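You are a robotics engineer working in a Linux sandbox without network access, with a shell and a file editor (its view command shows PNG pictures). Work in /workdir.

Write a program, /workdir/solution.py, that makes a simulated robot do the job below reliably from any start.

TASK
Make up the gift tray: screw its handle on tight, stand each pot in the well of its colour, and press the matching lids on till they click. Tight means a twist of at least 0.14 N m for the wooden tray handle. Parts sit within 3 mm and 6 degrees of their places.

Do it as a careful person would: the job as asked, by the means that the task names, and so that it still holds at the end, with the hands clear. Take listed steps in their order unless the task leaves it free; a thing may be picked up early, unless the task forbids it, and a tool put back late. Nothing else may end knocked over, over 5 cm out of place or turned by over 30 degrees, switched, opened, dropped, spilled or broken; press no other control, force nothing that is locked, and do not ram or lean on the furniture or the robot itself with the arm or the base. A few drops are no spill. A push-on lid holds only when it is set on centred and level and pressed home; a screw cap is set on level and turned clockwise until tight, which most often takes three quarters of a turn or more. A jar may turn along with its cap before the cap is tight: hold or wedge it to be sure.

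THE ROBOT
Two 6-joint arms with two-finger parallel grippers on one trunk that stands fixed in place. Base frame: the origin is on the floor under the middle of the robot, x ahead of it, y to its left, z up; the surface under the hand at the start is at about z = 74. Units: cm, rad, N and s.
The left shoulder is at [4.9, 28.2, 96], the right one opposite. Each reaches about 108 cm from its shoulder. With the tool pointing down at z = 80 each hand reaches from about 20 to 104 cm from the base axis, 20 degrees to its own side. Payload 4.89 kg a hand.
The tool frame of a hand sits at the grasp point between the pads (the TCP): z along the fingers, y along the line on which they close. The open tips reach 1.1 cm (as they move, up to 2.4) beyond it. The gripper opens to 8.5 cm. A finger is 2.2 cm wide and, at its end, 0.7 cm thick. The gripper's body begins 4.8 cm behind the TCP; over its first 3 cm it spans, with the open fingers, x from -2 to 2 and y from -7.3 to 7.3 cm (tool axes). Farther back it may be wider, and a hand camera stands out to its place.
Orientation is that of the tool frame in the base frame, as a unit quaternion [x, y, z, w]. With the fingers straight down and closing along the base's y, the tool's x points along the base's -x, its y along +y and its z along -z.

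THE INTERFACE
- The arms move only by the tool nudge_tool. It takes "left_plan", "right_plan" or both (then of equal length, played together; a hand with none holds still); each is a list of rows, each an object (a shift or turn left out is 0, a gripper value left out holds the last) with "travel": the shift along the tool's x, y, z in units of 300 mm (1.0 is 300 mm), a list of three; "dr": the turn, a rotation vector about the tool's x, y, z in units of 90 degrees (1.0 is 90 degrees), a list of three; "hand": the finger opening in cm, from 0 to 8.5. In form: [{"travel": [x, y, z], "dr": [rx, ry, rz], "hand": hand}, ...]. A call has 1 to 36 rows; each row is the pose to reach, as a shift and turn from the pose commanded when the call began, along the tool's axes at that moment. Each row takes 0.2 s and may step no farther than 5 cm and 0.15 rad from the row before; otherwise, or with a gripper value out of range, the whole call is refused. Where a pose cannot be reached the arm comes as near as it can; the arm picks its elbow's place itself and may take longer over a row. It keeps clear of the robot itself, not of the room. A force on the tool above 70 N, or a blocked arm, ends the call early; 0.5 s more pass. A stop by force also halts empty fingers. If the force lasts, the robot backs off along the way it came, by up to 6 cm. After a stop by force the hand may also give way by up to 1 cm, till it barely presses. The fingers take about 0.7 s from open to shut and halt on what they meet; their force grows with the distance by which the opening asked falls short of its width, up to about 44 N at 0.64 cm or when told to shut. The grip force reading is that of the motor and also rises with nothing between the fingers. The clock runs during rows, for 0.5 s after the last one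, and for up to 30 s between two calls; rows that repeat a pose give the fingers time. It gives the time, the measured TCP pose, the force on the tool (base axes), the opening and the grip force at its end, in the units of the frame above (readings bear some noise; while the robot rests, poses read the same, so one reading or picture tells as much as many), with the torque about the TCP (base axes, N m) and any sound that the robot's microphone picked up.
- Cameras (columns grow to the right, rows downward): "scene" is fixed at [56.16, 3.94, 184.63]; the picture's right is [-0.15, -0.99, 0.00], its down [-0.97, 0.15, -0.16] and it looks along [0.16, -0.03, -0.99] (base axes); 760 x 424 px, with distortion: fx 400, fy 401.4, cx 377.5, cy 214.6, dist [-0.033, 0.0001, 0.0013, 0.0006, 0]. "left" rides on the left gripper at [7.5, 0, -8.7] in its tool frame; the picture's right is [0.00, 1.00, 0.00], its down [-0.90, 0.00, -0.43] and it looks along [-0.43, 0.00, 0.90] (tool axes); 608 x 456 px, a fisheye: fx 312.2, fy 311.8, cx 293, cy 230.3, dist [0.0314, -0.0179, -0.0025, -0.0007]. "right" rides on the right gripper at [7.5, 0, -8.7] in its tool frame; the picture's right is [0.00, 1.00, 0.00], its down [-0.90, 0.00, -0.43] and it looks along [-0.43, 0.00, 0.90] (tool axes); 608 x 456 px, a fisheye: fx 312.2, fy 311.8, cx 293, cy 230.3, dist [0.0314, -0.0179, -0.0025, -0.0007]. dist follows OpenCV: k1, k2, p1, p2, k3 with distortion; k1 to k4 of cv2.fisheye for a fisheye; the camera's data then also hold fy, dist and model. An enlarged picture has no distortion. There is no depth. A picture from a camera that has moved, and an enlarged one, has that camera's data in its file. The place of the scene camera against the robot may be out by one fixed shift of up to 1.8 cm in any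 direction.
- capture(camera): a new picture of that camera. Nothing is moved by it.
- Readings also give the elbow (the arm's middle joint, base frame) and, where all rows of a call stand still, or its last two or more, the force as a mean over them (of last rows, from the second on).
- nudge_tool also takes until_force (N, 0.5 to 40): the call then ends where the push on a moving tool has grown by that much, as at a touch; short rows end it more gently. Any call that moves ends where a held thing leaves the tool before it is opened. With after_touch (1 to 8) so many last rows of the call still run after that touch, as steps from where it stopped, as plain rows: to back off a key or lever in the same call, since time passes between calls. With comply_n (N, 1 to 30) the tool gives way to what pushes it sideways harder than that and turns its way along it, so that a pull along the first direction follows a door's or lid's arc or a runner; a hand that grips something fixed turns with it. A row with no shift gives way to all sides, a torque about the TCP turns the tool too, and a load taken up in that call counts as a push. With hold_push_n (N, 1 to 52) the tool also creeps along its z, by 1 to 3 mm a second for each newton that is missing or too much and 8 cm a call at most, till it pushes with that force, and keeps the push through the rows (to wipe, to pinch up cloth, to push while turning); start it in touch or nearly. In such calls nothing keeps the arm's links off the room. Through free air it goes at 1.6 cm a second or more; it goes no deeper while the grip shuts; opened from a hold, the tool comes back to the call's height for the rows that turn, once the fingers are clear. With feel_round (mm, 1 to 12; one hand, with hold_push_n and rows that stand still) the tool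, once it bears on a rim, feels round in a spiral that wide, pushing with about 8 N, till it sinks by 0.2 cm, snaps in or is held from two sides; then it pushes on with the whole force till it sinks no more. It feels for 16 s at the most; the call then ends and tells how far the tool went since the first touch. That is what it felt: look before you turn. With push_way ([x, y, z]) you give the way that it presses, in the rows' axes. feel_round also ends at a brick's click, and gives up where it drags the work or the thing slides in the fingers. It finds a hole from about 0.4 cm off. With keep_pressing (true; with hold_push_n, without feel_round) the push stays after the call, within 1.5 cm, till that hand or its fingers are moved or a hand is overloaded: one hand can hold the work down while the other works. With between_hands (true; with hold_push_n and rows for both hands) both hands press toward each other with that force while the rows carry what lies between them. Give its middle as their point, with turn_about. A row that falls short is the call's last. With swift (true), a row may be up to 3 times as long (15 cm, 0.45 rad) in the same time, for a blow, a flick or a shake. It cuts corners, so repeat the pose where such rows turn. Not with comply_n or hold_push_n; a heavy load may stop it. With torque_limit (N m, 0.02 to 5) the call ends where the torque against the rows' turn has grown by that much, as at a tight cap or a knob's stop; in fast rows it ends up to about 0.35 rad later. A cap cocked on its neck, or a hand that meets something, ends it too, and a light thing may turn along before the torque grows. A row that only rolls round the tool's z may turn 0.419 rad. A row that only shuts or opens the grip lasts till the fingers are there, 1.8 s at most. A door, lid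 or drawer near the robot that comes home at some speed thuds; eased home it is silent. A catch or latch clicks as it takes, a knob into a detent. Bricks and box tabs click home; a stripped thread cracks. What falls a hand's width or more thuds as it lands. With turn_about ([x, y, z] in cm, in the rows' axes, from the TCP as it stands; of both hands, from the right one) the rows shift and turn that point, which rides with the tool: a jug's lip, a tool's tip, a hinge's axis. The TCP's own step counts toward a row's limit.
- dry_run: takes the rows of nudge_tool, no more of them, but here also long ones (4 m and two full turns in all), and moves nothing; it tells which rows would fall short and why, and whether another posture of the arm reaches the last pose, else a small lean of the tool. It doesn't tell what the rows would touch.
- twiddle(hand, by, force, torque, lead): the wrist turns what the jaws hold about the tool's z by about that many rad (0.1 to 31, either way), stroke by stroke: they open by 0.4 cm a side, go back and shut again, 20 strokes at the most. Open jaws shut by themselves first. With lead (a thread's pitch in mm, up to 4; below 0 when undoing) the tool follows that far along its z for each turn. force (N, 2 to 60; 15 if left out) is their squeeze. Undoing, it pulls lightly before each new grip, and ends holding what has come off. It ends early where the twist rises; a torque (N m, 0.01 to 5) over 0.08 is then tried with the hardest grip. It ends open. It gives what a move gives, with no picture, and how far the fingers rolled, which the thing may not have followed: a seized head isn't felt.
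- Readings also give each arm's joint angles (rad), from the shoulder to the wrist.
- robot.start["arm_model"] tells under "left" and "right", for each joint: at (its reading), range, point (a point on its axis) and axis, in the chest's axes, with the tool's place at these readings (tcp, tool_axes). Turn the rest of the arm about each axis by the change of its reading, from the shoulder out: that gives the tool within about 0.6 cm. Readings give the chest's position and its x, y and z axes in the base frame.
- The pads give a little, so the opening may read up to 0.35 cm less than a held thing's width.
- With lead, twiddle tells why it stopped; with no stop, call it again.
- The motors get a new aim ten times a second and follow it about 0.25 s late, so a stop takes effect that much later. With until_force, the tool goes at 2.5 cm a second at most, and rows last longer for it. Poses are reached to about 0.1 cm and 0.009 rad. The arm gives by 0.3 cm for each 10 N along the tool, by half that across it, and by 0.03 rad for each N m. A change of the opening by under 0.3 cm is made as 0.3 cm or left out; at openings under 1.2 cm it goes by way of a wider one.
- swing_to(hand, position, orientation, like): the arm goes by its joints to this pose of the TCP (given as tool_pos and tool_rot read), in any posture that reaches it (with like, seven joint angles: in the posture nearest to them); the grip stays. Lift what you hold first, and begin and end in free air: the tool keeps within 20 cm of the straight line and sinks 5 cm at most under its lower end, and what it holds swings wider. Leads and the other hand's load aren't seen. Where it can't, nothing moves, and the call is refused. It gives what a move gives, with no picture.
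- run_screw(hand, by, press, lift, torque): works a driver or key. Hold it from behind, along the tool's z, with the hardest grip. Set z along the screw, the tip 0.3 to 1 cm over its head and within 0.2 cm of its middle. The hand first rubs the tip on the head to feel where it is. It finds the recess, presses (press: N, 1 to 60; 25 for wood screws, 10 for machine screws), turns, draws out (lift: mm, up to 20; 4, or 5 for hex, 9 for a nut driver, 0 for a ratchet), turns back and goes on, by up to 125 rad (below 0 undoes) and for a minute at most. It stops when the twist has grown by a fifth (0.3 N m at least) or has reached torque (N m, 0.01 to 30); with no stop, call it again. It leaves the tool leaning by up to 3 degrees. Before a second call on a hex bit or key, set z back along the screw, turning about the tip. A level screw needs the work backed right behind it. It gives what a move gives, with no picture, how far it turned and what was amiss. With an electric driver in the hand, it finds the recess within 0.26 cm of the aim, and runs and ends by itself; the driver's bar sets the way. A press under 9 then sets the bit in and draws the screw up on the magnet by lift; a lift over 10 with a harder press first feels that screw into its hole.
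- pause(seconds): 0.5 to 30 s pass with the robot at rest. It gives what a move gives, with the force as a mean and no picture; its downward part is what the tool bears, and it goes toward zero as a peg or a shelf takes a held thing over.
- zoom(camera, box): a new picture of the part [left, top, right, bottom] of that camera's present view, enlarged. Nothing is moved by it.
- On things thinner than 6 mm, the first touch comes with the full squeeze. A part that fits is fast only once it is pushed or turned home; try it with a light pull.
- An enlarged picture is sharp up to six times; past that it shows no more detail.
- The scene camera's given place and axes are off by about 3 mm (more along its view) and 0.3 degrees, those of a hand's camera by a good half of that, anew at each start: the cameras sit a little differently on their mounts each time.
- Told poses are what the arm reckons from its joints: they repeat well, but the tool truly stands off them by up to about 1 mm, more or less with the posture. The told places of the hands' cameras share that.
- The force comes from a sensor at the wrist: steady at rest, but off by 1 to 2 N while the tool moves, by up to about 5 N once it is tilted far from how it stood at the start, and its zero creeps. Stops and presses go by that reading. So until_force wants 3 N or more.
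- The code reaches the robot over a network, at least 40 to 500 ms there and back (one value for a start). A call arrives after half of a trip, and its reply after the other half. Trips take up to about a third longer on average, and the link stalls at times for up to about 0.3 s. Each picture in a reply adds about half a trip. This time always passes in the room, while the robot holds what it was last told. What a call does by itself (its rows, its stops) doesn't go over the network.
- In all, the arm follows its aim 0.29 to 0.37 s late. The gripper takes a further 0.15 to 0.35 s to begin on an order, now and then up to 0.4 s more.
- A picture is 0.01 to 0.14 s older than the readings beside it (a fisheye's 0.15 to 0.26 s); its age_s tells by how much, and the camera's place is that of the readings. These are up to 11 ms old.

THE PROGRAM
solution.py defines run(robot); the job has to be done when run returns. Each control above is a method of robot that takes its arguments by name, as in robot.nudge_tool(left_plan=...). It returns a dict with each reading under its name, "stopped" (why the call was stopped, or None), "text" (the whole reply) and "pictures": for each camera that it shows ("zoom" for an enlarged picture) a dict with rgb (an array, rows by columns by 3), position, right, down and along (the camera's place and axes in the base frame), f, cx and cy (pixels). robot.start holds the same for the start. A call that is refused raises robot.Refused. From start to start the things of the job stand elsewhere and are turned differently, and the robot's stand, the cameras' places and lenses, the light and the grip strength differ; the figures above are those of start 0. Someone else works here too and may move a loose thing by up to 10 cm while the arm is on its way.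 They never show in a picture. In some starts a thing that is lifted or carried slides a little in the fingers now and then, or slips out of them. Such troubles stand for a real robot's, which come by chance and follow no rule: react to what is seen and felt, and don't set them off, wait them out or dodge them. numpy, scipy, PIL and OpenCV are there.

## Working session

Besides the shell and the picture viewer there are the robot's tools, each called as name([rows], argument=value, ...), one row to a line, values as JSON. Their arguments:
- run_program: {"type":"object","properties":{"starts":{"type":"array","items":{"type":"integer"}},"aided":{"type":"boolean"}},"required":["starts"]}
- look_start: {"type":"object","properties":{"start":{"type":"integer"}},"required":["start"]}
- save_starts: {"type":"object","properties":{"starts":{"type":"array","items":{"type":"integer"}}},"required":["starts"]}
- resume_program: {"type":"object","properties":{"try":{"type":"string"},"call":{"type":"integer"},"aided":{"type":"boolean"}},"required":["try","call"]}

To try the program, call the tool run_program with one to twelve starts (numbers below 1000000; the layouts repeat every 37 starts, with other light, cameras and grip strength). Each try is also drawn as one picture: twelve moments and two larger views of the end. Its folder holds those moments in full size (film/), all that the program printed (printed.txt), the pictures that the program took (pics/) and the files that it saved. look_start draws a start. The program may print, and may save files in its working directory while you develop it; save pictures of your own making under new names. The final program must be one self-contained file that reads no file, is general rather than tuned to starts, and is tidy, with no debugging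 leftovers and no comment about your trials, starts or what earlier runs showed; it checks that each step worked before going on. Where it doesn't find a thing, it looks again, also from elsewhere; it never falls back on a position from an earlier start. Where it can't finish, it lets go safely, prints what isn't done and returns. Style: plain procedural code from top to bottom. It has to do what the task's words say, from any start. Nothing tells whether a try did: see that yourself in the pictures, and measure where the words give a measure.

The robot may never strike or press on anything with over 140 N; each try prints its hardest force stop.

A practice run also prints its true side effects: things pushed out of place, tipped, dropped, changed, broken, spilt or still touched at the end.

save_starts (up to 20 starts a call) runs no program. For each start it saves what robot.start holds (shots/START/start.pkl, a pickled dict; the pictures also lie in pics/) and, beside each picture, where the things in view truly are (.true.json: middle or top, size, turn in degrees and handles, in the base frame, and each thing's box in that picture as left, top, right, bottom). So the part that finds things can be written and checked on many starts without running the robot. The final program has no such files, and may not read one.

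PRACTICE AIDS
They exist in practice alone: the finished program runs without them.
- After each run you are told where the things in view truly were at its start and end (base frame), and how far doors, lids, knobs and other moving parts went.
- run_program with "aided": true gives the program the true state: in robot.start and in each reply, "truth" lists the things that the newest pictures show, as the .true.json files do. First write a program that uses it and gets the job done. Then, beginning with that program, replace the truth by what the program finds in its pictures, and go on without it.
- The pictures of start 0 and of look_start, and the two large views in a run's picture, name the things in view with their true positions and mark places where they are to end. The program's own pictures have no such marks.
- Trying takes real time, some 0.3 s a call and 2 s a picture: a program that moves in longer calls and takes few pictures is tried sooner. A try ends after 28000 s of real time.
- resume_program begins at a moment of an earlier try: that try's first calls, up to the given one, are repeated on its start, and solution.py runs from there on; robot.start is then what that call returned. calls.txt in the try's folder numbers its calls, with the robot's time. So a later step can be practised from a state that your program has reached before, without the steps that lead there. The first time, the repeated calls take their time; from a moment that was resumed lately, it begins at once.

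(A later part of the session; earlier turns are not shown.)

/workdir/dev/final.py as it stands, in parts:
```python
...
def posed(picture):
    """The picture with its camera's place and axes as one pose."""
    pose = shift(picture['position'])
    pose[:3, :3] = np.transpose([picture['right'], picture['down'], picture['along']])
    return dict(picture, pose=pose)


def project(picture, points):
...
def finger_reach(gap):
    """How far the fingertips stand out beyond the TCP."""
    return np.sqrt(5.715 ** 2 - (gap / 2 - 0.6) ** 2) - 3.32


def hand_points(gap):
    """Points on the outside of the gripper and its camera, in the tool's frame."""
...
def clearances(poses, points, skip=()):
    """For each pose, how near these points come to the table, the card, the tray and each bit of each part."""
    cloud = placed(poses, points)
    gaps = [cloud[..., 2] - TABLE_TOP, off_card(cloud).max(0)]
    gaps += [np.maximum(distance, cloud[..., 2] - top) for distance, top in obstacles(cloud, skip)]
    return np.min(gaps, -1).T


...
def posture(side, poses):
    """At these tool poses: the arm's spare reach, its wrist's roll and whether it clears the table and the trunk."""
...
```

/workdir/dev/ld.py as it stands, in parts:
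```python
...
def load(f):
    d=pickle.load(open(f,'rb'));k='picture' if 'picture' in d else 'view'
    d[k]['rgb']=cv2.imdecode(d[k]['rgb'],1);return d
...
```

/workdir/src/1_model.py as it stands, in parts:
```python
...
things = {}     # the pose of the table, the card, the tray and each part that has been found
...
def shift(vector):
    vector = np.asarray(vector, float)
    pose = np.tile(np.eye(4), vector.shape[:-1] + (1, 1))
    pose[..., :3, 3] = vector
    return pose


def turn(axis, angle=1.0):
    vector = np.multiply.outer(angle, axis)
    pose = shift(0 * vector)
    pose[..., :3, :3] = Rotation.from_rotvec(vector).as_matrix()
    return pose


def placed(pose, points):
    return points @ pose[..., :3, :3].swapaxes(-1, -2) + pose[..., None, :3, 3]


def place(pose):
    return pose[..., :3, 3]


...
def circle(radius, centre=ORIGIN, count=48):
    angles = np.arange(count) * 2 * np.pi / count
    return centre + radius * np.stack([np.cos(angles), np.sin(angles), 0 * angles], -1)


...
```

```bash
cd /workdir && cat src/5_job.py
```

```text
# ---------------------------------------------------------------- planning

def fingertip(tilt, gap=0):
    """The pose of a hand whose lowest edge rests on the origin."""
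    return DOWN @ turn(Y, tilt) @ shift([1.1 * np.sign(tilt), 0, -finger_reach(gap)])


def grasps(kind, last):
    """Tool poses in a part's own frame, each with a cost. Only some suit the last move, that to its seat."""
    def grasp(height, tilt, bite, roll=0.0):
        return (shift(height * Z) @ DOWN @ turn(Y, np.radians(tilt)) @ turn(Z, roll)
                @ shift((bite - finger_reach(WIDTH[kind])) * Z))

    if kind == 'handle':
        tilts = (-55, -45, -65) if last else (-90, -70, -110, -55, 110, 125, 135, -45, 90)
        options = [(grasp(8.55, tilt, bite), 0.1 * rank + 2 * (bite < 0.5))
                   for rank, tilt in enumerate(tilts) for bite in (0.85, 0.3)]
        return options + [(grasp(0.85, tilt, 0.8), 4) for tilt in (-110, -90, -70, 70, 90, 110) if not last]
    tilts = (0, 8, -8, 15, -15, 22, -22, 30)
    if kind == 'pot':
        options = [(grasp(3.3, tilt, 1.25), max(tilt / 38, -tilt / 19)) for tilt in tilts]
        if not last:
            options += [(grasp(height, tilt, bite), cost) for tilt in range(-135, 136, 15)
                        for height, bite, cost in ((2.6, 1.1, 1), (3.4, 0.5, 2.5))]
            options += [(grasp(2.12, 90, 1.0, roll), 4) for roll in (np.pi / 2, -np.pi / 2)]
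        return options
    options = []
    for tilt in np.radians(tilts if last else tilts + (45, -45, 56, 60, 64)):
        slope = abs(np.sin(tilt))
        corner = np.sign(tilt) * (1.1 - 0.8 * slope - slope ** 2)
        options.append((shift([corner, 0, 0.17]) @ fingertip(tilt, WIDTH[kind]), max(1.5 * tilt, -3 * tilt)))
    return options + [(shift(LENGTH[kind] * Z) @ DOWN @ pose, cost) for pose, cost in options if not last]


def ways_to_take(part, source, last):
    """The ways to take hold of a part in this pose, the cheapest first: the cost, the hand and the grasp."""
    ways = []
    for side, (grasp, cost) in itertools.product(SIDES, grasps(part[0], last)):
        room_cost, spin = best_pose(side, source @ SPINS @ grasp, OPENING[part[0]], [part])
        ways.append((cost + room_cost, side, SPINS[spin] @ grasp))
    return sorted((way for way in ways if way[0] < np.inf), key=lambda way: way[0])


def best_way(part, ways, target):
    """Of these ways to take a part, the cheapest that also serves to put it down in the target pose."""
    best = np.inf, None, None
    for cost, side, grasp in ways:
        if cost < best[0]:
            cost += best_pose(side, target @ SPINS @ grasp, OPENING[part[0]], [part])[0]
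            best = min(best, (cost, side, grasp), key=lambda way: way[0])
    return best


def way_to_seat(part, source):
    return best_way(part, ways_to_take(part, source, True), seat(part))


def free_spots(part, stances):
    """Poses on the bare table for a part to wait in, the roomiest and handiest first."""
    grid = shift(place(things['table']) + [(x, y, 0) for x in np.arange(4, 40, 3) for y in np.arange(-39, 40, 3)])
    poses = (grid[:, None] @ stances).reshape(-1, 4, 4)
    inside = room_on_table(placed(poses, OUTLINE[part[0]])).min(1)
    room = clearances(shift(-7 * Z) @ poses, OUTLINE[part[0]], [part])[:, 2:].min(1)
    reach = np.max([np.linalg.norm(place(poses) - arm_base(side), axis=1) for side in SIDES], 0)
    order = np.argsort(np.maximum(reach - 85, 0) / 5 + apart(poses, things[part]) / 30
                       - np.minimum(room, 5) - np.minimum(inside, 7) / 2)
    return poses[order[(room[order] > 1.2) & (inside[order] > 3)]][:60 * len(stances)]


def plan_relay(part):
    """A way to a spot on the table where the part lies better: the cost, the hand, the grasp and the spot."""
    ways, options = ways_to_take(part, things[part], False), []
    for rank, stances in enumerate(STANCES[part[0]]):
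        if options or rank and slant(stances[0]) > slant(things[part]) + 0.8:
            break
        for spot in free_spots(part, stances):
            cost, side, grasp = best_way(part, ways, spot)
            if cost < np.inf:
                cost += 50 if rank else way_to_seat(part, spot)[0]
            if cost < np.inf:
                options.append((cost, side, grasp, spot))
            if len(options) == 12:
                break
    return min(options, key=lambda option: option[0], default=(np.inf, None, None, None))


# ---------------------------------------------------------------- handling

def pick_up(side, part, grasp):
    kind = part[0]
    park(other(side))
    travel(side, things[part] @ grasp)
    set_fingers(side, OPENING[kind])
    see_part(side, look(side, whole(part)), part, 1.8)
    goal = things[part] @ grasp
    follow(side, [shift((place(tool(side))[2] - place(goal)[2]) * Z) @ goal])
    if (lower(side, goal, 0, 0.4) or 0) > 0.3:
        raise RuntimeError('the fingers met something above the %s %s' % part[::-1])
    see_part(side, look(side, whole(part)), part, 0.6)
    if apart(things[part] @ grasp, tool(side)) > 0.15:
        follow(side, [things[part] @ grasp], touch=4)
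    by_its_ends = abs(grasp[2, 1]) > 0.5
    set_fingers(side, SQUEEZE[kind] - 0.35 * by_its_ends)
    if not holds(side, kind):
        raise RuntimeError('the fingers missed the %s %s' % part[::-1])
    held = np.linalg.inv(tool(side)) @ things[part]
    loads[side] = part, shift(-middle_of(kind, held)[1] * Y) @ held
    seated.discard(part)


def target_of(part):
    if part[0] == 'lid':
        return things['pot', part[1]] @ shift((SEAT_HEIGHT['lid'] - SEAT_HEIGHT['pot']) * Z)
    return seat(part)


def pose_to_put(side, target):
    """The tool pose that puts the held part into the target pose, or None where the hand has no room."""
    part, held = loads[side]
    poses = target @ SPINS @ np.linalg.inv(held)
    cost, spin = best_pose(side, poses, OPENING[part[0]], [part])
    return poses[spin] if cost < np.inf else None


def let_go(side):
    part = unload(side)
    set_fingers(side, OPENING[part[0]])
    if part == HANDLE:
        follow(side, [tool(side) @ shift(-4 * Z)])


def lay_down(side, spots):
    """Puts the held part on the first of these spots that leaves the hand room, or else right below."""
    goals = (pose_to_put(side, spot) for spot in spots)
    goal = next((goal for goal in goals if goal is not None), None)
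    if goal is None:
        goal = shift((TABLE_TOP - whole(*in_hand(side)[0])[..., 2].min()) * Z) @ tool(side)
    travel(side, shift(CARRY_HEIGHT * Z) @ goal)
    lower(side, goal, 1.2, place(tool(side))[2] - place(goal)[2])
    let_go(side)


def pose_to_seat(side):
    goal = pose_to_put(side, target_of(loads[side][0]))
    if goal is None:
        raise RuntimeError('there is no room to set down the %s %s' % loads[side][0][::-1])
    return goal


def set_down(side):
    """Sets the held part on its seat, and lets go once it has sunk all the way."""
    part = loads[side][0]
    kind = part[0]
    for ahead, aside in ((0, 0), (0.15, 0), (-0.15, 0), (0, 0.15), (0, -0.15), (0.3, 0), (-0.3, 0)):
        goal = pose_to_seat(side)
        if kind == 'lid':
            travel(side, goal @ shift([-3.5, 0, -2.6]))
            picture = look(side, whole(*in_hand(side)[0]), whole(('pot', part[1])))
            see_load(side, picture)
            see_part(side, picture, ('pot', part[1]), 0.9)
        else:
            travel(side, shift(HOVER[kind] * Z) @ goal)
            picture = look(side, whole(*in_hand(side)[0]), whole(part, seat(part))[0], placed(things['tray'], DOTS))
            see_load(side, picture)
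            see_tray(side, picture)
        goal = pose_to_seat(side)
        goal = shift(ahead * np.cross(Z, goal[:3, 1]) + aside * goal[:3, 1]) @ goal
        travel(side, shift(HOVER[kind] * Z) @ goal)
        height = lower(side, goal, 0.8, 1.8)
        if height is None or height > (0.7 if part == HANDLE else 0.45):
            continue
        if part == HANDLE:
            see_load(side, look(side, whole(*in_hand(side)[0])))
        if part != HANDLE or apart(in_hand(side)[0][1], seat(part)) < 1:
            let_go(side)
            return
    raise RuntimeError('the %s %s does not go down into its place' % part[::-1])


def check_seat(side, part):
    """Looks whether a part that was let go sits in its place."""
    target = target_of(part)
    travel(side, tool(side))
    picture = look(side, whole(part, target))
    pose, score = match(picture, LOOKS[part[0]], target, level(0.9) + [(Z, 0.3)])
    things[part] = shift((place(pose) - place(target)) * [1, 1, 0]) @ target
    if score < 0.28 or apart(pose, target) > (0.7 if part == HANDLE else 0.35):
        raise RuntimeError('the %s %s does not sit in its place' % part[::-1])
    seated.add(part)


def bring(part):
    """Takes a part to its seat, by way of spots on the table where no one grasp serves both ends."""
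    if not ways_to_take(part, seat(part), True):
        raise RuntimeError('the place of the %s %s is not free' % part[::-1])
    for _ in range(5):
        plans = [(*way_to_seat(part, things[part]), None)]
        if plans[0][0] > 12:
            plans.append(plan_relay(part))
        cost, side, grasp, spot = min(plans, key=lambda plan: plan[0])
        if cost == np.inf:
            break
        pick_up(side, part, grasp)
        if spot is None:
            set_down(side)
            check_seat(side, part)
            return
        lay_down(side, [spot])
        find_closely(part)
    raise RuntimeError('there is no way to bring the %s %s to its place' % part[::-1])


def screw_tight():
    """One hand holds the tray down by its rim while the other screws the handle home."""
    rim = things['tray'] @ turn(Z, np.radians(np.arange(22.5, 360, 45))) @ shift(11.3 * X) @ turn(Z, np.pi)
    over_knob = shift(9.5 * Z) @ SPINS @ DOWN
    options = []
    for side in SIDES:
        fingertips = rim[(rim[:, 1, 3] - things['tray'][1, 3]) * SIDES[side] < -3] @ fingertip(np.radians(-30))
        hold_cost, k = best_pose(other(side), shift(0.5 * Z) @ fingertips, 0)
        cost, spin = best_pose(side, things['tray'] @ over_knob, OPENING['handle'], [HANDLE])
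        options.append((cost + hold_cost / 4, side, fingertips[k], over_knob[spin]))
    cost, side, hold, grasp = min(options, key=lambda option: option[0])
    if cost == np.inf:
        raise RuntimeError('the handle is out of reach')
    holder = other(side)
    park(side)
    set_fingers(holder, 0)
    travel(holder, hold)
    height = lower(holder, hold, 0.8, 0.8)
    if height is None or height > 0.6:
        raise RuntimeError('the rim of the tray is not where it was')
    press(holder, 20)
    set_fingers(side, OPENING['handle'] + 0.6)
    travel(side, shift(4.5 * Z) @ things['tray'] @ grasp)
    see_tray(side, look(side, placed(things['tray'], TRAY_NEAR)))
    goal = things['tray'] @ grasp
    follow(side, [shift(4.5 * Z) @ goal])
    if lower(side, goal, 0, 0.2) is not None:
        raise RuntimeError('the fingers met something above the handle')
    stops = 0
    for _ in range(8):
        reply = act('twiddle', hand=side, by=12, force=15, torque=0.25, lead=0.8)
        stops = stops + 1 if 'torque asked' in str(reply['stopped']) else 0
        if stops == 2:
            break
    set_fingers(side, OPENING['handle'] + 0.6)
    follow(side, [shift(5 * Z) @ tool(side)])
    park(side)
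    follow(holder, [shift(5 * Z) @ tool(holder)])
    if stops < 2:
        seated.discard(HANDLE)
        raise RuntimeError('the handle does not get tight')


def press_home(part):
    """Presses on the middle of a lid with the shut fingers, harder and harder, until it clicks."""
    top = things[part] @ shift(LENGTH['lid'] * Z)
    options = []
    for side, tilt in itertools.product(SIDES, np.radians((0, 10, -10, 20, -20, 30))):
        poses = top @ SPINS @ fingertip(tilt)
        cost, spin = best_pose(side, poses, 0, [part, ('pot', part[1])])
        options.append((cost + 2 * abs(tilt) + apart(tool(side), top) / 10, side, poses[spin]))
    cost, side, goal = min(options, key=lambda option: option[0])
    if cost == np.inf:
        raise RuntimeError('the %s lid is out of reach' % part[1])
    park(other(side))
    set_fingers(side, 0)
    travel(side, goal)
    height = lower(side, goal, 0.8, 0.6)
    for force in (12, 20, 30, 40, 52):
        if part not in done and height is not None and height < 0.6:
            press(side, force)
    follow(side, [shift(3 * Z) @ tool(side)])
    if part not in done:
        seated.discard(part)
        raise RuntimeError('the %s lid does not click' % part[1])


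def fit_part(part):
    state['part'] = part
    if part not in seated:
        bring(part)
    if part == HANDLE:
        screw_tight()
    elif part[0] == 'lid' and part not in done:
        press_home(part)
    done.add(part)


def clear_hands():
    """Puts down whatever is still held, opens the fingers and takes both arms away."""
    for side in SIDES:
        if side in loads:
            part = loads[side][0]
            lay_down(side, np.vstack([free_spots(part, stances) for stances in STANCES[part[0]]]))
        if finger_gap(side) < OPENING['pot'] - 0.3:
            set_fingers(side, OPENING['pot'])
        park(side)


def take_stock(doubtful):
    """Finds everything anew, and looks closely at the parts that may not lie as they seem to from afar."""
    clear_hands()
    sure = survey() - doubtful
    for part in PARTS:
        if part not in seated | sure:
            find_closely(part)
    if apart(things[HANDLE], seat(HANDLE)) < 0.7 and slant(things[HANDLE]) < 0.3:
        things[HANDLE] = seat(HANDLE)
        seated.add(HANDLE)


def run(robot):
    for record in (state, things, loads, seated, done):
        record.clear()
    state.update(robot=robot, reading=robot.start, part=HANDLE, asked={}, before={}, tints={},
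                 random=np.random.default_rng(0), offset={side: ORIGIN for side in SIDES},
                 error={side: np.eye(4) for side in SIDES},
                 lens={side: posed(robot.start['pictures'][side]) for side in SIDES})
    for side in SIDES:
        state['lens'][side]['mount'] = np.linalg.inv(tool(side)) @ state['lens'][side]['pose']

    failures, stock_taken = Counter(), False
    while len(done) < len(PARTS) and failures.total() < 30 and max(failures.values(), default=0) < 10:
        waiting = [part for part in PARTS if part not in done]
        part = min((part for part in waiting if part[0] == waiting[0][0]), key=lambda part: failures[part] // 3)
        try:
            if not stock_taken:
                take_stock({HANDLE, *failures})
                stock_taken = True
            fit_part(part)
        except (RuntimeError, robot.Refused) as trouble:
            print('Trying again:', trouble)
            failures[part] += 1
            stock_taken = False
        except LookupError as trouble:
            print('Giving up:', trouble)
            break

    for _ in range(3):
        try:
            clear_hands()
            break
        except (RuntimeError, robot.Refused) as trouble:
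            print('While letting go:', trouble)
    undone = ['%s %s' % part[::-1] for part in PARTS if part not in done]
    print('Not done: ' + ', '.join(undone) if undone else 'The gift tray is made up.')
```

View /workdir/runs/028_start47/film.png

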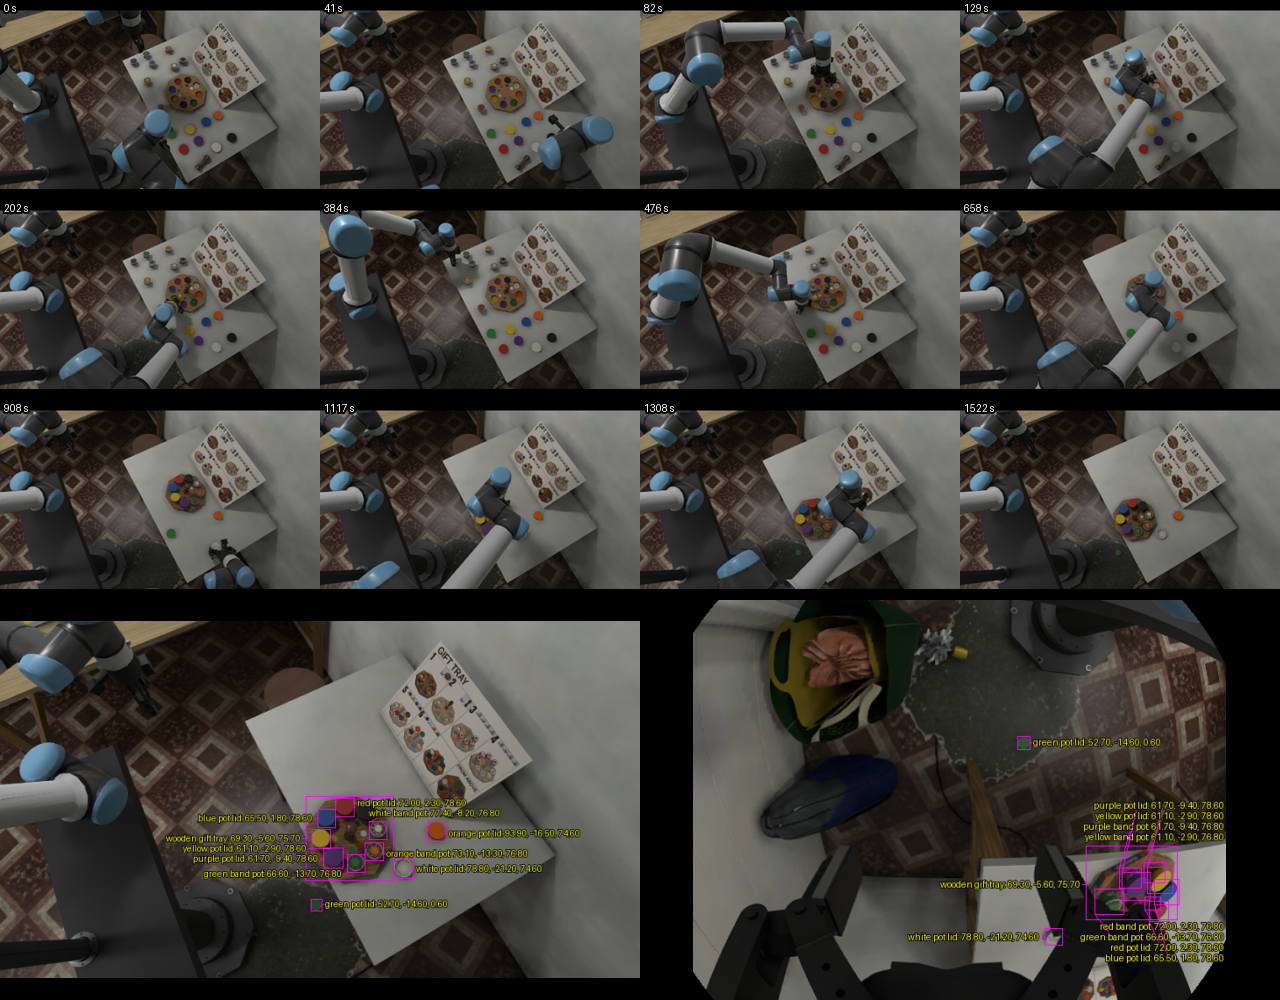

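```bash
cd /workdir && grep -n "TROUBLE\|SHORT\|VIEW" runs/028_start47/log.txt | cut -c1-250; cat dev/debug.py
```

```text
84:VIEW #2 missing []
544:TROUBLE #395 in set_down RuntimeError('there is no room to set down the white lid')
580:VIEW #406 missing [('lid', 'green')]
739:TROUBLE #632 in find_closely LookupError('the green lid is nowhere to be seen')


# ======== development logging (not part of the final program)
import pickle as _pk, time as _tm, sys as _sys, traceback as _tb
_log = open('log.txt', 'w'); _n = [0, 0]; _t0 = _tm.time()
def _say(*a):
    print(*a, file=_log); _log.flush()
def _fmt(p):
    return '%s z%s' % (np.round(place(p), 2).tolist(), np.round(p[:3, 2], 3).tolist())
_act = act
def act(control, **k):
    r = _act(control, **k); _n[0] += 1
    side = k.get('hand') or k.get('camera') or ('left' if 'left_plan' in k else 'right')
    if control in ('zoom', 'capture'):
        pic = list(r['pictures'].values())[0]; pic['n'] = _n[0]
        if 'truth' in r: pic['truth'] = r['truth']
        return r
    who = [f.name for f in _tb.extract_stack()[-5:-1]]
    _say('  #%d' % _n[0], r['time_s'], '/'.join(who[-3:]), side, r[side + '_tool_pos'], 'F', r[side + '_contact_force'], 'gap', r[side + '_finger_gap'], r[side + '_gripper_force'],
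         r.get('heard', ''), r.get('fingers rolled', ''), (r['stopped'] or '')[:110], *['SHORT ' + str(v)[:140] for k, v in r.items() if 'out of reach' in k])
    return r
_match = match
def match(picture, shape, pose, *a, **k):
    t = _tm.time(); out, score = _match(picture, shape, pose, *a, **k)
    who = _sys._getframe(1).f_code.co_name
    if 'n' in picture and shape is not DOT:
        _say('  match #%d' % picture['n'], who, 'score %.2f' % score, _fmt(out), 'moved', np.round(place(out) - place(pose), 2).tolist(), '%.1fs' % (_tm.time() - t))
        im = np.ascontiguousarray((255 * (picture['rgb'][:, :, ::-1] / 255.) ** .7).astype(np.uint8))
        pts = contour(picture, shape, out)[0]
        if len(pts):
            for u in project(picture, placed(out, pts)):
                cv2.circle(im, tuple(np.round(np.clip(u, -999, 9999) * 8).astype(int).tolist()), 10, (0, 255, 255), -1, cv2.LINE_AA, 3)
        _n[1] += 1
        cv2.imwrite('m%04d_%03d_%s.jpg' % (picture['n'], _n[1], who), im)
        _pk.dump(dict(picture=dict(picture, rgb=cv2.imencode('.png', picture['rgb'])[1]), pose=pose, out=out, score=score, things=dict(things), loads=dict(loads), seated=set(seated),
                      tools={s: tool(s) for s in SIDES}), open('m%04d_%03d_%s.pk' % (picture['n'], _n[1], who), 'wb'))
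    return out, score
_overlook, _survey = overlook, survey
def overlook():
    state['_pics'] = _overlook(); return state['_pics']
def _draw_view(pictures, name, sure=()):
    view = top_view([corrected(p) for p in pictures], 75.2)
    im = (255 * (np.clip(view['rgb'][:, :, ::-1], 0, 255) / 255.) ** .7).astype(np.uint8).copy()
    for n, p in things.items():
        sh = {'tray': TRAY, 'table': TABLE, 'card': CARD}.get(n) if isinstance(n, str) else LOOKS[n[0]]
        pts = contour(view, sh, p)[0][::3]
        if len(pts):
            for u in project(view, placed(p, pts)): cv2.circle(im, tuple(np.round(u * 8).astype(int).tolist()), 6, (0, 255, 255), -1, cv2.LINE_AA, 3)
        if not isinstance(n, str) and n not in seated: cv2.putText(im, n[1] + '?' * (n not in sure), tuple((project(view, place(p)) + [-15, 38]).astype(int).tolist()), 0, .6, (255, 0, 255), 2)
    cv2.imwrite(name, im)
def survey():
    sure = set(); before = dict(things); n = _n[0]
    try:
        sure = _survey(); return sure
    finally:
        pics = state.pop('_pics', None)
        if pics:
            _draw_view(pics, 'view%04d.jpg' % n, sure)
            _pk.dump(dict(pics=[dict(p, rgb=cv2.imencode('.png', p['rgb'])[1]) for p in pics], before=before, things=dict(things), seated=set(seated),
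                          state={k: v for k, v in state.items() if k in ('wells', 'tints', 'offset', 'error')}), open('view%04d.pk' % n, 'wb'))
            _say('VIEW #%d' % n, 'missing', [p for p in PARTS if p not in sure | seated])
def _wrap(name):
    f = globals()[name]
    def g(*a, **k):
        _say(name.upper(), *[x for x in a if isinstance(x, (str, tuple))], 'real %.0f' % (_tm.time() - _t0))
        try:
            return f(*a, **k)
        except Exception as e:
            if not hasattr(e, 'said'):
                e.said = 1; _say('TROUBLE #%d in' % _n[0], name, repr(e))
            raise
    globals()[name] = g
for _name in ('survey', 'calibrate', 'fit_part', 'pick_up', 'set_down', 'check_seat', 'screw_tight', 'press_home', 'clear_hands', 'lay_down', 'find_closely'):
    _wrap(_name)
_fit_part = fit_part
def fit_part(part):
    st = {k: v for k, v in state.items() if k != 'robot' and not isinstance(k, tuple)}
    st['reading'] = {k: v for k, v in st['reading'].items() if k != 'pictures'}
    st['lens'] = {k: dict(v, rgb=np.broadcast_to(np.uint8(0), v['rgb'].shape).copy()[..., :1]) for k, v in st['lens'].items()}
    import gzip; _pk.dump((st, things, seated, done), gzip.open('snap%04d_%s_%s.gz' % (_n[0], *part), 'wb'))
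    _fit_part(part)
def _restore(robot, path):
    import gzip, glob
    path = glob.glob(path)[0]
    st, th, se, do = _pk.load(gzip.open(path)); state.update(st, robot=robot); things.update(th); seated.update(se); done.update(do)
    _n[0] = int(path.split('snap')[-1][:4])
def _tilt(g): return None if g is None else 'tilt %.0f%s' % (np.degrees(np.arccos(np.clip(-g[2, 2], -1, 1))) * np.sign(g[2, 0]), ' ends' * bool(abs(g[2, 1]) > .5))
_way_to_seat, _plan_relay = way_to_seat, plan_relay
def way_to_seat(part, source):
    r = _way_to_seat(part, source)
    if _sys._getframe(1).f_code.co_name == 'bring': _say('  plan', part, 'cost %.1f' % r[0], r[1], _tilt(r[2]))
    return r
def plan_relay(part):
    r = _plan_relay(part)
    _say('  relay', part, 'cost %.1f' % r[0], r[1], _tilt(r[2]), None if r[3] is None else _fmt(r[3]))
    return r
_fit_anyhow = fit_anyhow
def fit_anyhow(pictures, tint, kind, point):
    t = _tm.time(); pose, score = _fit_anyhow(pictures, tint, kind, point)
    mid = middle_of(kind, pose); ims = []
    true = [(x['name'], x['centre'], x['tilt']) for x in pictures[0].get('truth', []) if np.linalg.norm(np.array(x['centre']) - mid) < 2.5]
    _say('FOUND #%d' % _n[0], kind, 'score %.2f' % score, np.round(mid, 2).tolist(), 'slant %.0f' % np.degrees(slant(pose)), true, '%.0fs' % (_tm.time() - t))
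    for p in pictures:
        im = np.ascontiguousarray((255 * (p['rgb'][:, :, ::-1] / 255.) ** .7).astype(np.uint8))
        front, above = facing(p, kind, mid, pose[:3, 2]); strokes, marks = SKETCH[kind]
        for u in project(p, placed(front, strokes[marks * above >= 0, 0])):
            cv2.circle(im, tuple(np.round(np.clip(u, -999, 9999) * 8).astype(int).tolist()), 12, (0, 255, 255), -1, cv2.LINE_AA, 3)
        ims.append(cv2.resize(im, (int(500 * im.shape[1] / im.shape[0]), 500), interpolation=cv2.INTER_AREA))
    cv2.imwrite('f%04d_%s.jpg' % (_n[0], kind), np.hstack(ims))
    _pk.dump(dict(pics=[dict(p, rgb=cv2.imencode('.png', p['rgb'])[1]) for p in pictures], tint=tint, kind=kind, point=point, pose=pose, score=score, things=dict(things), seated=set(seated),
                  part=state.get('sought'), state={k: state[k] for k in ('wells', 'tints')}), open('f%04d_%s.pk' % (_n[0], kind), 'wb'))
    return pose, score
_find_closely = find_closely
def find_closely(part):
    state['sought'] = part; _find_closely(part)
_run = run
def run(robot):
    _run(robot)
    _say('END real %.0f' % (_tm.time() - _t0), state['reading']['time_s'], state['offset'], {k: (np.round(place(v), 3), np.round(rotation_vector(v), 4)) for k, v in state['error'].items()})
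```

```bash
cd /workdir && sed -n 505,585p runs/028_start47/log.txt | cut -c1-200; sed -n 380,400p runs/028_start47/calls.txt | cut -c1-200
```

```text
  match #366 see_part score 0.67 [89.43, 12.01, 74.71] z[0.0, 0.0, 1.0] moved [-0.06, -0.16, -0.02] 0.0s
  #367 868.9 set_down/travel/follow right [90.02, 11.81, 82.89] F [1.3, -0.2, 0.5] gap 5.36 20.0   
  #368 869.9 set_down/travel/follow right [89.01, 11.94, 82.91] F [0.7, -0.7, 0.1] gap 5.36 19.8   
  #369 873.3 set_down/lower/follow right [89.0, 11.9, 80.53] F [0.1, 0.0, 1.0] gap 5.36 20.1   stopped in row 13 (right hand): the force on the tool changed by as much as was asked; the commanded pose
  #370 875.2 set_down/let_go/set_fingers right [89.0, 11.9, 80.53] F [0.4, -0.2, 0.3] gap 6.55 0.0   
CHECK_SEAT right ('lid', 'black') real 848
  #371 876.2 check_seat/travel/follow right [88.97, 11.9, 82.86] F [1.2, -0.4, 0.2] gap 6.55 0.0   
  match #372 check_seat score 0.61 [89.33, 11.99, 78.18] z[0.0, 0.0, 1.0] moved [-0.08, -0.02, 0.06] 0.1s
PRESS_HOME ('lid', 'black') real 850
  #373 878.8 g/press_home/set_fingers right [88.97, 11.9, 82.89] F [1.1, -0.5, 0.0] gap 0.0 30.2   
  #374 879.9 press_home/travel/follow right [88.99, 11.92, 83.54] F [1.2, -1.3, 0.4] gap 0.0 30.8   
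  #375 885.1 press_home/travel/follow right [89.19, 11.8, 83.48] F [1.5, -1.1, 0.2] gap 0.0 30.6   
  #376 887.3 press_home/lower/follow right [89.22, 11.77, 81.88] F [1.2, -1.4, 1.8] gap 0.0 30.8   stopped in row 6 (right hand): the force on the tool changed by as much as was asked; the commanded p
  #377 889.3 g/press_home/press right [89.28, 11.83, 81.81] F [0.3, -1.5, 12.6] gap 0.0 31.3   
  #378 891.3 g/press_home/press right [89.28, 11.84, 81.78] F [0.6, -1.6, 19.5] gap 0.0 31.4   
  #379 893.3 g/press_home/press right [89.29, 11.81, 81.65] F [-1.7, -1.5, 30.1] gap 0.0 31.1 snap  
  #380 894.3 g/press_home/follow right [89.29, 11.81, 82.69] F [1.6, -1.5, 0.0] gap 0.0 30.1   
FIT_PART ('lid', 'white') real 869
  plan ('lid', 'white') cost 6.7 right tilt 30
PICK_UP right ('lid', 'white') real 869
  #381 895.5 pick_up/travel/follow right [89.31, 11.81, 83.83] F [1.9, -1.1, -0.1] gap 0.0 31.2   
  #382 899.7 pick_up/travel/follow right [82.14, -32.05, 83.68] F [2.0, -0.9, -0.1] gap 0.0 30.9   
  #383 900.7 pick_up/travel/follow right [82.18, -32.03, 83.48] F [1.4, -1.8, 0.3] gap 0.0 31.0   
  #384 902.9 g/pick_up/set_fingers right [82.18, -32.03, 83.48] F [1.1, -2.3, 0.7] gap 6.48 0.0   
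  match #385 see_part score 0.72 [82.22, -31.72, 73.98] z[0.0, 0.0, 1.0] moved [-0.09, -0.14, -0.02] 0.1s
  #386 904.4 g/pick_up/follow right [82.09, -32.2, 83.5] F [1.6, -0.7, 0.3] gap 6.48 0.1   
  #387 908.4 pick_up/lower/follow right [82.1, -32.21, 76.36] F [1.2, -1.3, 0.3] gap 6.48 0.0   
  match #388 see_part score 0.66 [82.21, -31.73, 74.08] z[0.0, 0.0, 1.0] moved [-0.01, -0.01, 0.08] 0.1s
  #389 910.7 g/pick_up/set_fingers right [82.09, -32.21, 76.3] F [1.9, -1.5, 0.4] gap 5.4 24.0   
SET_DOWN right real 881
  #390 912.3 set_down/travel/follow right [82.12, -32.22, 78.33] F [1.1, -1.1, -0.2] gap 5.4 23.5   
  #391 917.5 set_down/travel/follow right [73.73, -15.46, 78.33] F [1.0, -1.2, -2.0] gap 5.4 23.5   
  #392 922.8 set_down/travel/follow right [75.28, 1.46, 85.19] F [0.3, 0.3, -1.4] gap 5.4 23.7   
  #393 927.3 set_down/travel/follow right [87.73, 8.09, 89.32] F [1.4, -0.7, 0.0] gap 5.4 24.0   
  #394 929.0 set_down/travel/follow right [88.07, 8.05, 84.6] F [8.9, 0.0, 16.1] gap 5.4 24.1   
  match #395 see_load score 0.57 [88.54, 7.87, 82.31] z[0.0, 0.009, 1.0] moved [0.01, -0.0, 0.01] 0.0s
  match #395 see_load score 0.61 [88.55, 7.88, 82.4] z[0.0, 0.009, 1.0] moved [0.02, 0.01, 0.1] 0.1s
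  match #395 see_load score 0.58 [88.47, 7.89, 82.29] z[0.131, -0.035, 0.991] moved [-0.06, 0.02, -0.02] 0.3s
  match #395 see_part score 0.78 [92.43, 6.4, 74.73] z[0.0, 0.0, 1.0] moved [0.04, -0.17, -0.0] 0.0s
TROUBLE #395 in set_down RuntimeError('there is no room to set down the white lid')
CLEAR_HANDS real 902
  #396 932.0 g/clear_hands/set_fingers left [36.05, 46.02, 102.16] F [0.2, 0.2, -0.8] gap 6.01 0.1   
LAY_DOWN right real 907
  #397 933.5 lay_down/travel/follow right [88.05, 8.05, 84.58] F [8.5, -0.1, 26.7] gap 5.4 24.1   
  #398 938.8 lay_down/travel/follow right [84.0, -13.68, 78.26] F [7.0, 0.0, 33.1] gap 5.29 20.0   
  #399 941.2 lay_down/travel/follow right [74.03, -14.3, 78.26] F [9.6, 0.6, 35.4] gap 5.29 19.9   
  #400 942.2 lay_down/travel/follow right [73.99, -14.3, 78.26] F [14.4, 5.9, 31.7] gap 5.33 20.3 thud  
  #401 943.7 lay_down/lower/follow right [73.98, -14.34, 78.3] F [0.1, 1.3, 2.5] gap 5.29 19.5   stopped in row 4 (right hand): the force on the tool changed by as much as was asked; the commanded pos
  #402 945.5 lay_down/let_go/set_fingers right [74.03, -14.35, 78.21] F [1.1, -0.6, 0.2] gap 6.52 0.0   
  #403 946.8 park/travel/follow right [74.03, -14.37, 82.98] F [1.1, -0.4, 0.4] gap 6.52 0.1   
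  #404 952.0 park/travel/follow right [45.2, -38.42, 96.22] F [1.1, 0.2, -0.9] gap 6.52 0.1   
  #405 954.2 park/travel/follow right [36.05, -45.9, 101.97] F [0.3, -0.3, -0.5] gap 6.52 0.0   
  #406 955.3 park/travel/follow right [36.0, -46.05, 101.96] F [0.4, -0.2, 0.2] gap 6.52 0.1   
SURVEY real 951
  #407 957.3 overlook/overlook/set_fingers left [36.03, 46.07, 102.17] F [0.4, 0.2, 0.0] gap 8.53 0.2   
  #408 962.2 overlook/travel/follow left [79.01, 46.68, 101.6] F [0.9, 0.6, -0.4] gap 8.53 0.1   
  #411 965.1 overlook/travel/follow left [81.22, 28.51, 104.14] F [1.1, 0.2, -0.1] gap 8.53 0.1   
  #412 966.1 overlook/travel/follow left [81.23, 28.53, 104.24] F [0.8, 0.7, -0.5] gap 8.53 0.0   
  #415 969.6 overlook/travel/follow left [78.81, 12.61, 103.47] F [0.9, 0.8, -0.4] gap 8.53 0.0   
  #416 970.7 overlook/travel/follow left [78.7, 12.63, 103.36] F [1.0, 0.3, 0.1] gap 8.53 0.0   
  #419 976.5 park/travel/follow left [37.86, 44.64, 102.33] F [0.9, 0.2, -0.2] gap 8.53 0.1   
  #420 977.5 park/travel/follow left [35.98, 45.97, 102.13] F [0.8, 0.2, 0.1] gap 8.53 0.1   
  #421 979.5 overlook/overlook/set_fingers right [36.02, -46.05, 101.94] F [0.8, 0.2, 0.5] gap 8.53 0.0   
  #422 984.4 overlook/travel/follow right [78.84, -47.72, 103.2] F [0.8, 0.8, -0.1] gap 8.53 0.1   
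  #425 987.0 overlook/travel/follow right [80.46, -31.08, 103.97] F [0.3, -1.1, -0.2] gap 8.53 0.1   
  #428 989.9 overlook/travel/follow right [79.78, -11.89, 101.45] F [0.6, -0.2, -0.4] gap 8.53 0.1   
  #431 995.7 park/travel/follow right [37.86, -44.47, 101.66] F [0.6, 0.1, -0.3] gap 8.53 0.0   
  #432 996.9 park/travel/follow right [35.99, -46.0, 101.98] F [0.9, -0.3, -0.3] gap 8.53 0.1   
  match #427 find_parts score 0.67 [94.01, -16.51, 74.0] z[0.0, 0.0, 1.0] moved [0.0, -0.05, 0.0] 0.0s
  match #426 find_parts score 0.74 [78.79, -21.06, 74.0] z[0.0, 0.0, 1.0] moved [-0.1, 0.15, 0.0] 0.0s
  match #423 find_parts score 0.17 [61.26, -37.16, 74.0] z[0.0, 0.0, 1.0] moved [0.25, 0.05, 0.0] 0.0s
  match #410 find_parts score 0.15 [61.41, 43.95, 74.0] z[0.0, 0.0, 1.0] moved [0.4, -0.2, 0.0] 0.0s
  match #426 find_parts score 0.17 [61.29, -19.83, 74.0] z[0.0, 0.0, 1.0] moved [0.4, 0.0, 0.0] 0.0s
  match #418 find_parts score 0.08 [61.36, 9.56, 74.0] z[0.0, 0.0, 1.0] moved [0.35, -0.6, 0.0] 0.0s
  match #418 find_parts score 0.15 [61.49, 7.44, 74.0] z[0.0, 0.0, 1.0] moved [0.35, 0.4, 0.0] 0.0s
VIEW #406 missing [('lid', 'green')]
FIND_CLOSELY ('lid', 'white') real 986
  #433 1003.3 find_closely/inspect/set_fingers right [36.01, -46.0, 101.98] F [0.8, 0.0, -0.2] gap 8.53 0.0   
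  #434 1007.7 look_at/travel/follow right [81.77, -21.02, 93.85] F [0.4, -0.3, 0.0] gap 8.53 0.1   
  #436 1011.5 look_at/travel/follow right [74.86, -23.85, 93.45] F [1.4, -1.3, 0.4] gap 8.53 0.1   
  #438 1017.1 look_at/travel/follow right [74.79, -19.09, 93.54] F [0.4, 0.1, -0.2] gap 8.53 0.1   
380 894.3 s nudge_tool
381 895.5 s nudge_tool
382 899.7 s nudge_tool
383 900.7 s nudge_tool
384 902.9 s nudge_tool
385 903.1 s zoom
386 904.4 s nudge_tool
387 908.4 s nudge_tool
388 908.7 s zoom
389 910.7 s nudge_tool
390 912.3 s nudge_tool
391 917.5 s nudge_tool
392 922.8 s nudge_tool
393 927.3 s nudge_tool
394 929.0 s nudge_tool
395 929.1 s zoom
396 932.0 s nudge_tool
397 933.5 s nudge_tool
398 938.8 s nudge_tool
399 941.2 s nudge_tool
400 942.2 s nudge_tool
```

```bash
cd /workdir && ls runs/028_start47/m039* runs/028_start47/film runs/028_start47/pics | head -40; cat > /tmp/a.py <<'E'
import sys,pickle,glob; sys.path.insert(0,'dev')
import numpy as np, final as S
np.set_printoptions(precision=2,suppress=True)
f=sorted(glob.glob('runs/028_start47/m0395*.pk'))[-1]
d=pickle.load(open(f,'rb'))
T=d['tools']['right']; print(T)
S.things.update(d['things'])
print('tray',S.place(S.things['tray']),'card',S.things['card'], 'table', S.place(S.things['table']))
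H=S.things[S.HANDLE]; print(H)
print('knob top in tool', S.placed(np.linalg.inv(T)@H, np.array([[0,0,9.9],[0,0,7.7]])))
part,held=d['loads']['right']; print(held)
print(S.posture('right',T))
print(S.clearances(T[None],S.hand_points(5.4),[part]))
E
python3 /tmp/a.py
```

```text
runs/028_start47/m0395_144_see_load.jpg
runs/028_start47/m0395_144_see_load.pk
runs/028_start47/m0395_145_see_load.jpg
runs/028_start47/m0395_145_see_load.pk
runs/028_start47/m0395_146_see_load.jpg
runs/028_start47/m0395_146_see_load.pk
runs/028_start47/m0395_147_see_part.jpg
runs/028_start47/m0395_147_see_part.pk

runs/028_start47/film:
00_0s.png
01_41s.png
02_82s.png
03_129s.png
04_202s.png
05_384s.png
06_476s.png
07_658s.png
08_908s.png
09_1117s.png
10_1308s.png
11_1522s.png

runs/028_start47/pics:
000_left.json
000_left.png
000_right.json
000_right.png
000_scene.json
000_scene.png
008_zoom.json
008_zoom.png
009_zoom.json
009_zoom.png
012_zoom.json
012_zoom.png
013_zoom.json
013_zoom.png
017_zoom.json
017_zoom.png
[[ 0.82 -0.32  0.47 88.07]
 [-0.27 -0.95 -0.17  8.05]
 [ 0.5   0.01 -0.87 84.69]
 [ 0.    0.    0.    1.  ]]
tray [83.99  5.72 76.  ] card [[  1.     0.04   0.   100.35]
 [ -0.04   1.     0.     6.45]
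 [  0.     0.     1.    74.  ]
 [  0.     0.     0.     1.  ]] table [58.35  3.31 74.  ]
[[ 1.   -0.09  0.   84.05]
 [ 0.09  1.    0.    5.77]
 [ 0.    0.    1.   76.  ]
 [ 0.    0.    0.    1.  ]]
knob top in tool [[-2.07  3.46 -2.56]
 [-3.18  3.44 -0.65]]
[[ 0.27  0.82  0.5  -0.75]
 [ 0.95 -0.31  0.   -0.  ]
 [ 0.16  0.47 -0.87  2.31]
 [ 0.    0.    0.    1.  ]]
(np.float64(2.8100969789544905), np.float64(2.3885794474092528), np.True_)
[[ 8.38 12.23  6.38  4.14  6.38  4.84  4.24  2.74  2.34  1.57  0.95  0.85
   0.95  1.6   8.02  5.86  9.02  6.75  9.07  7.64  7.65  4.18  7.65  3.4
   7.65  3.4   7.71  3.47  7.71  4.75  6.19  5.62  5.5   7.05  6.51  6.39
   7.61  7.19  7.3   4.26  3.78  3.84  4.26  3.16  3.04]]
```

```bash
cd /workdir && cat > /tmp/b.py <<'E'
import sys,pickle,glob,json; sys.path.insert(0,'dev')
import numpy as np, final as S, cv2
st=pickle.load(open(sorted(glob.glob('shots/*/start.pkl'))[0],'rb'))
p=S.posed(st['pictures']['left'])
from scipy.spatial.transform import Rotation
T=S.shift(st['left_tool_pos'])@S.turn(Rotation.from_quat(st['left_tool_rot']).as_rotvec())
im=np.ascontiguousarray((255*(p['rgb'][:,:,::-1]/255.)**.4).astype(np.uint8)); im=cv2.resize(im,None,fx=2,fy=2,interpolation=cv2.INTER_CUBIC)
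def dr(pts,c):
    for u in S.project(p,S.placed(T,np.array(pts,float))): cv2.circle(im,tuple(np.round((u*2+.5)*8).astype(int).tolist()),24,c,-1,cv2.LINE_AA,3)
h=S.hand_points(8.5); dr(h[(h[:,0]>0.5)&(h[:,0]<3)&(h[:,2]>-8)],(0,255,255))
tip=S.finger_reach(8.5); half=4.25
for s in (1,-1):
    dr([(1.1,s*half,tip-k) for k in (1,2,3,3.8)],(0,0,255))
    dr([(1.95,s*(half+.72+(1.32-half-.72)*t),tip-4.5+(-7.8-tip+4.5)*t) for t in np.linspace(0,1,6)],(255,0,255))
cv2.imwrite('/tmp/hand.png',im)
E
python3 /tmp/b.py
```

```text
(no output)
```

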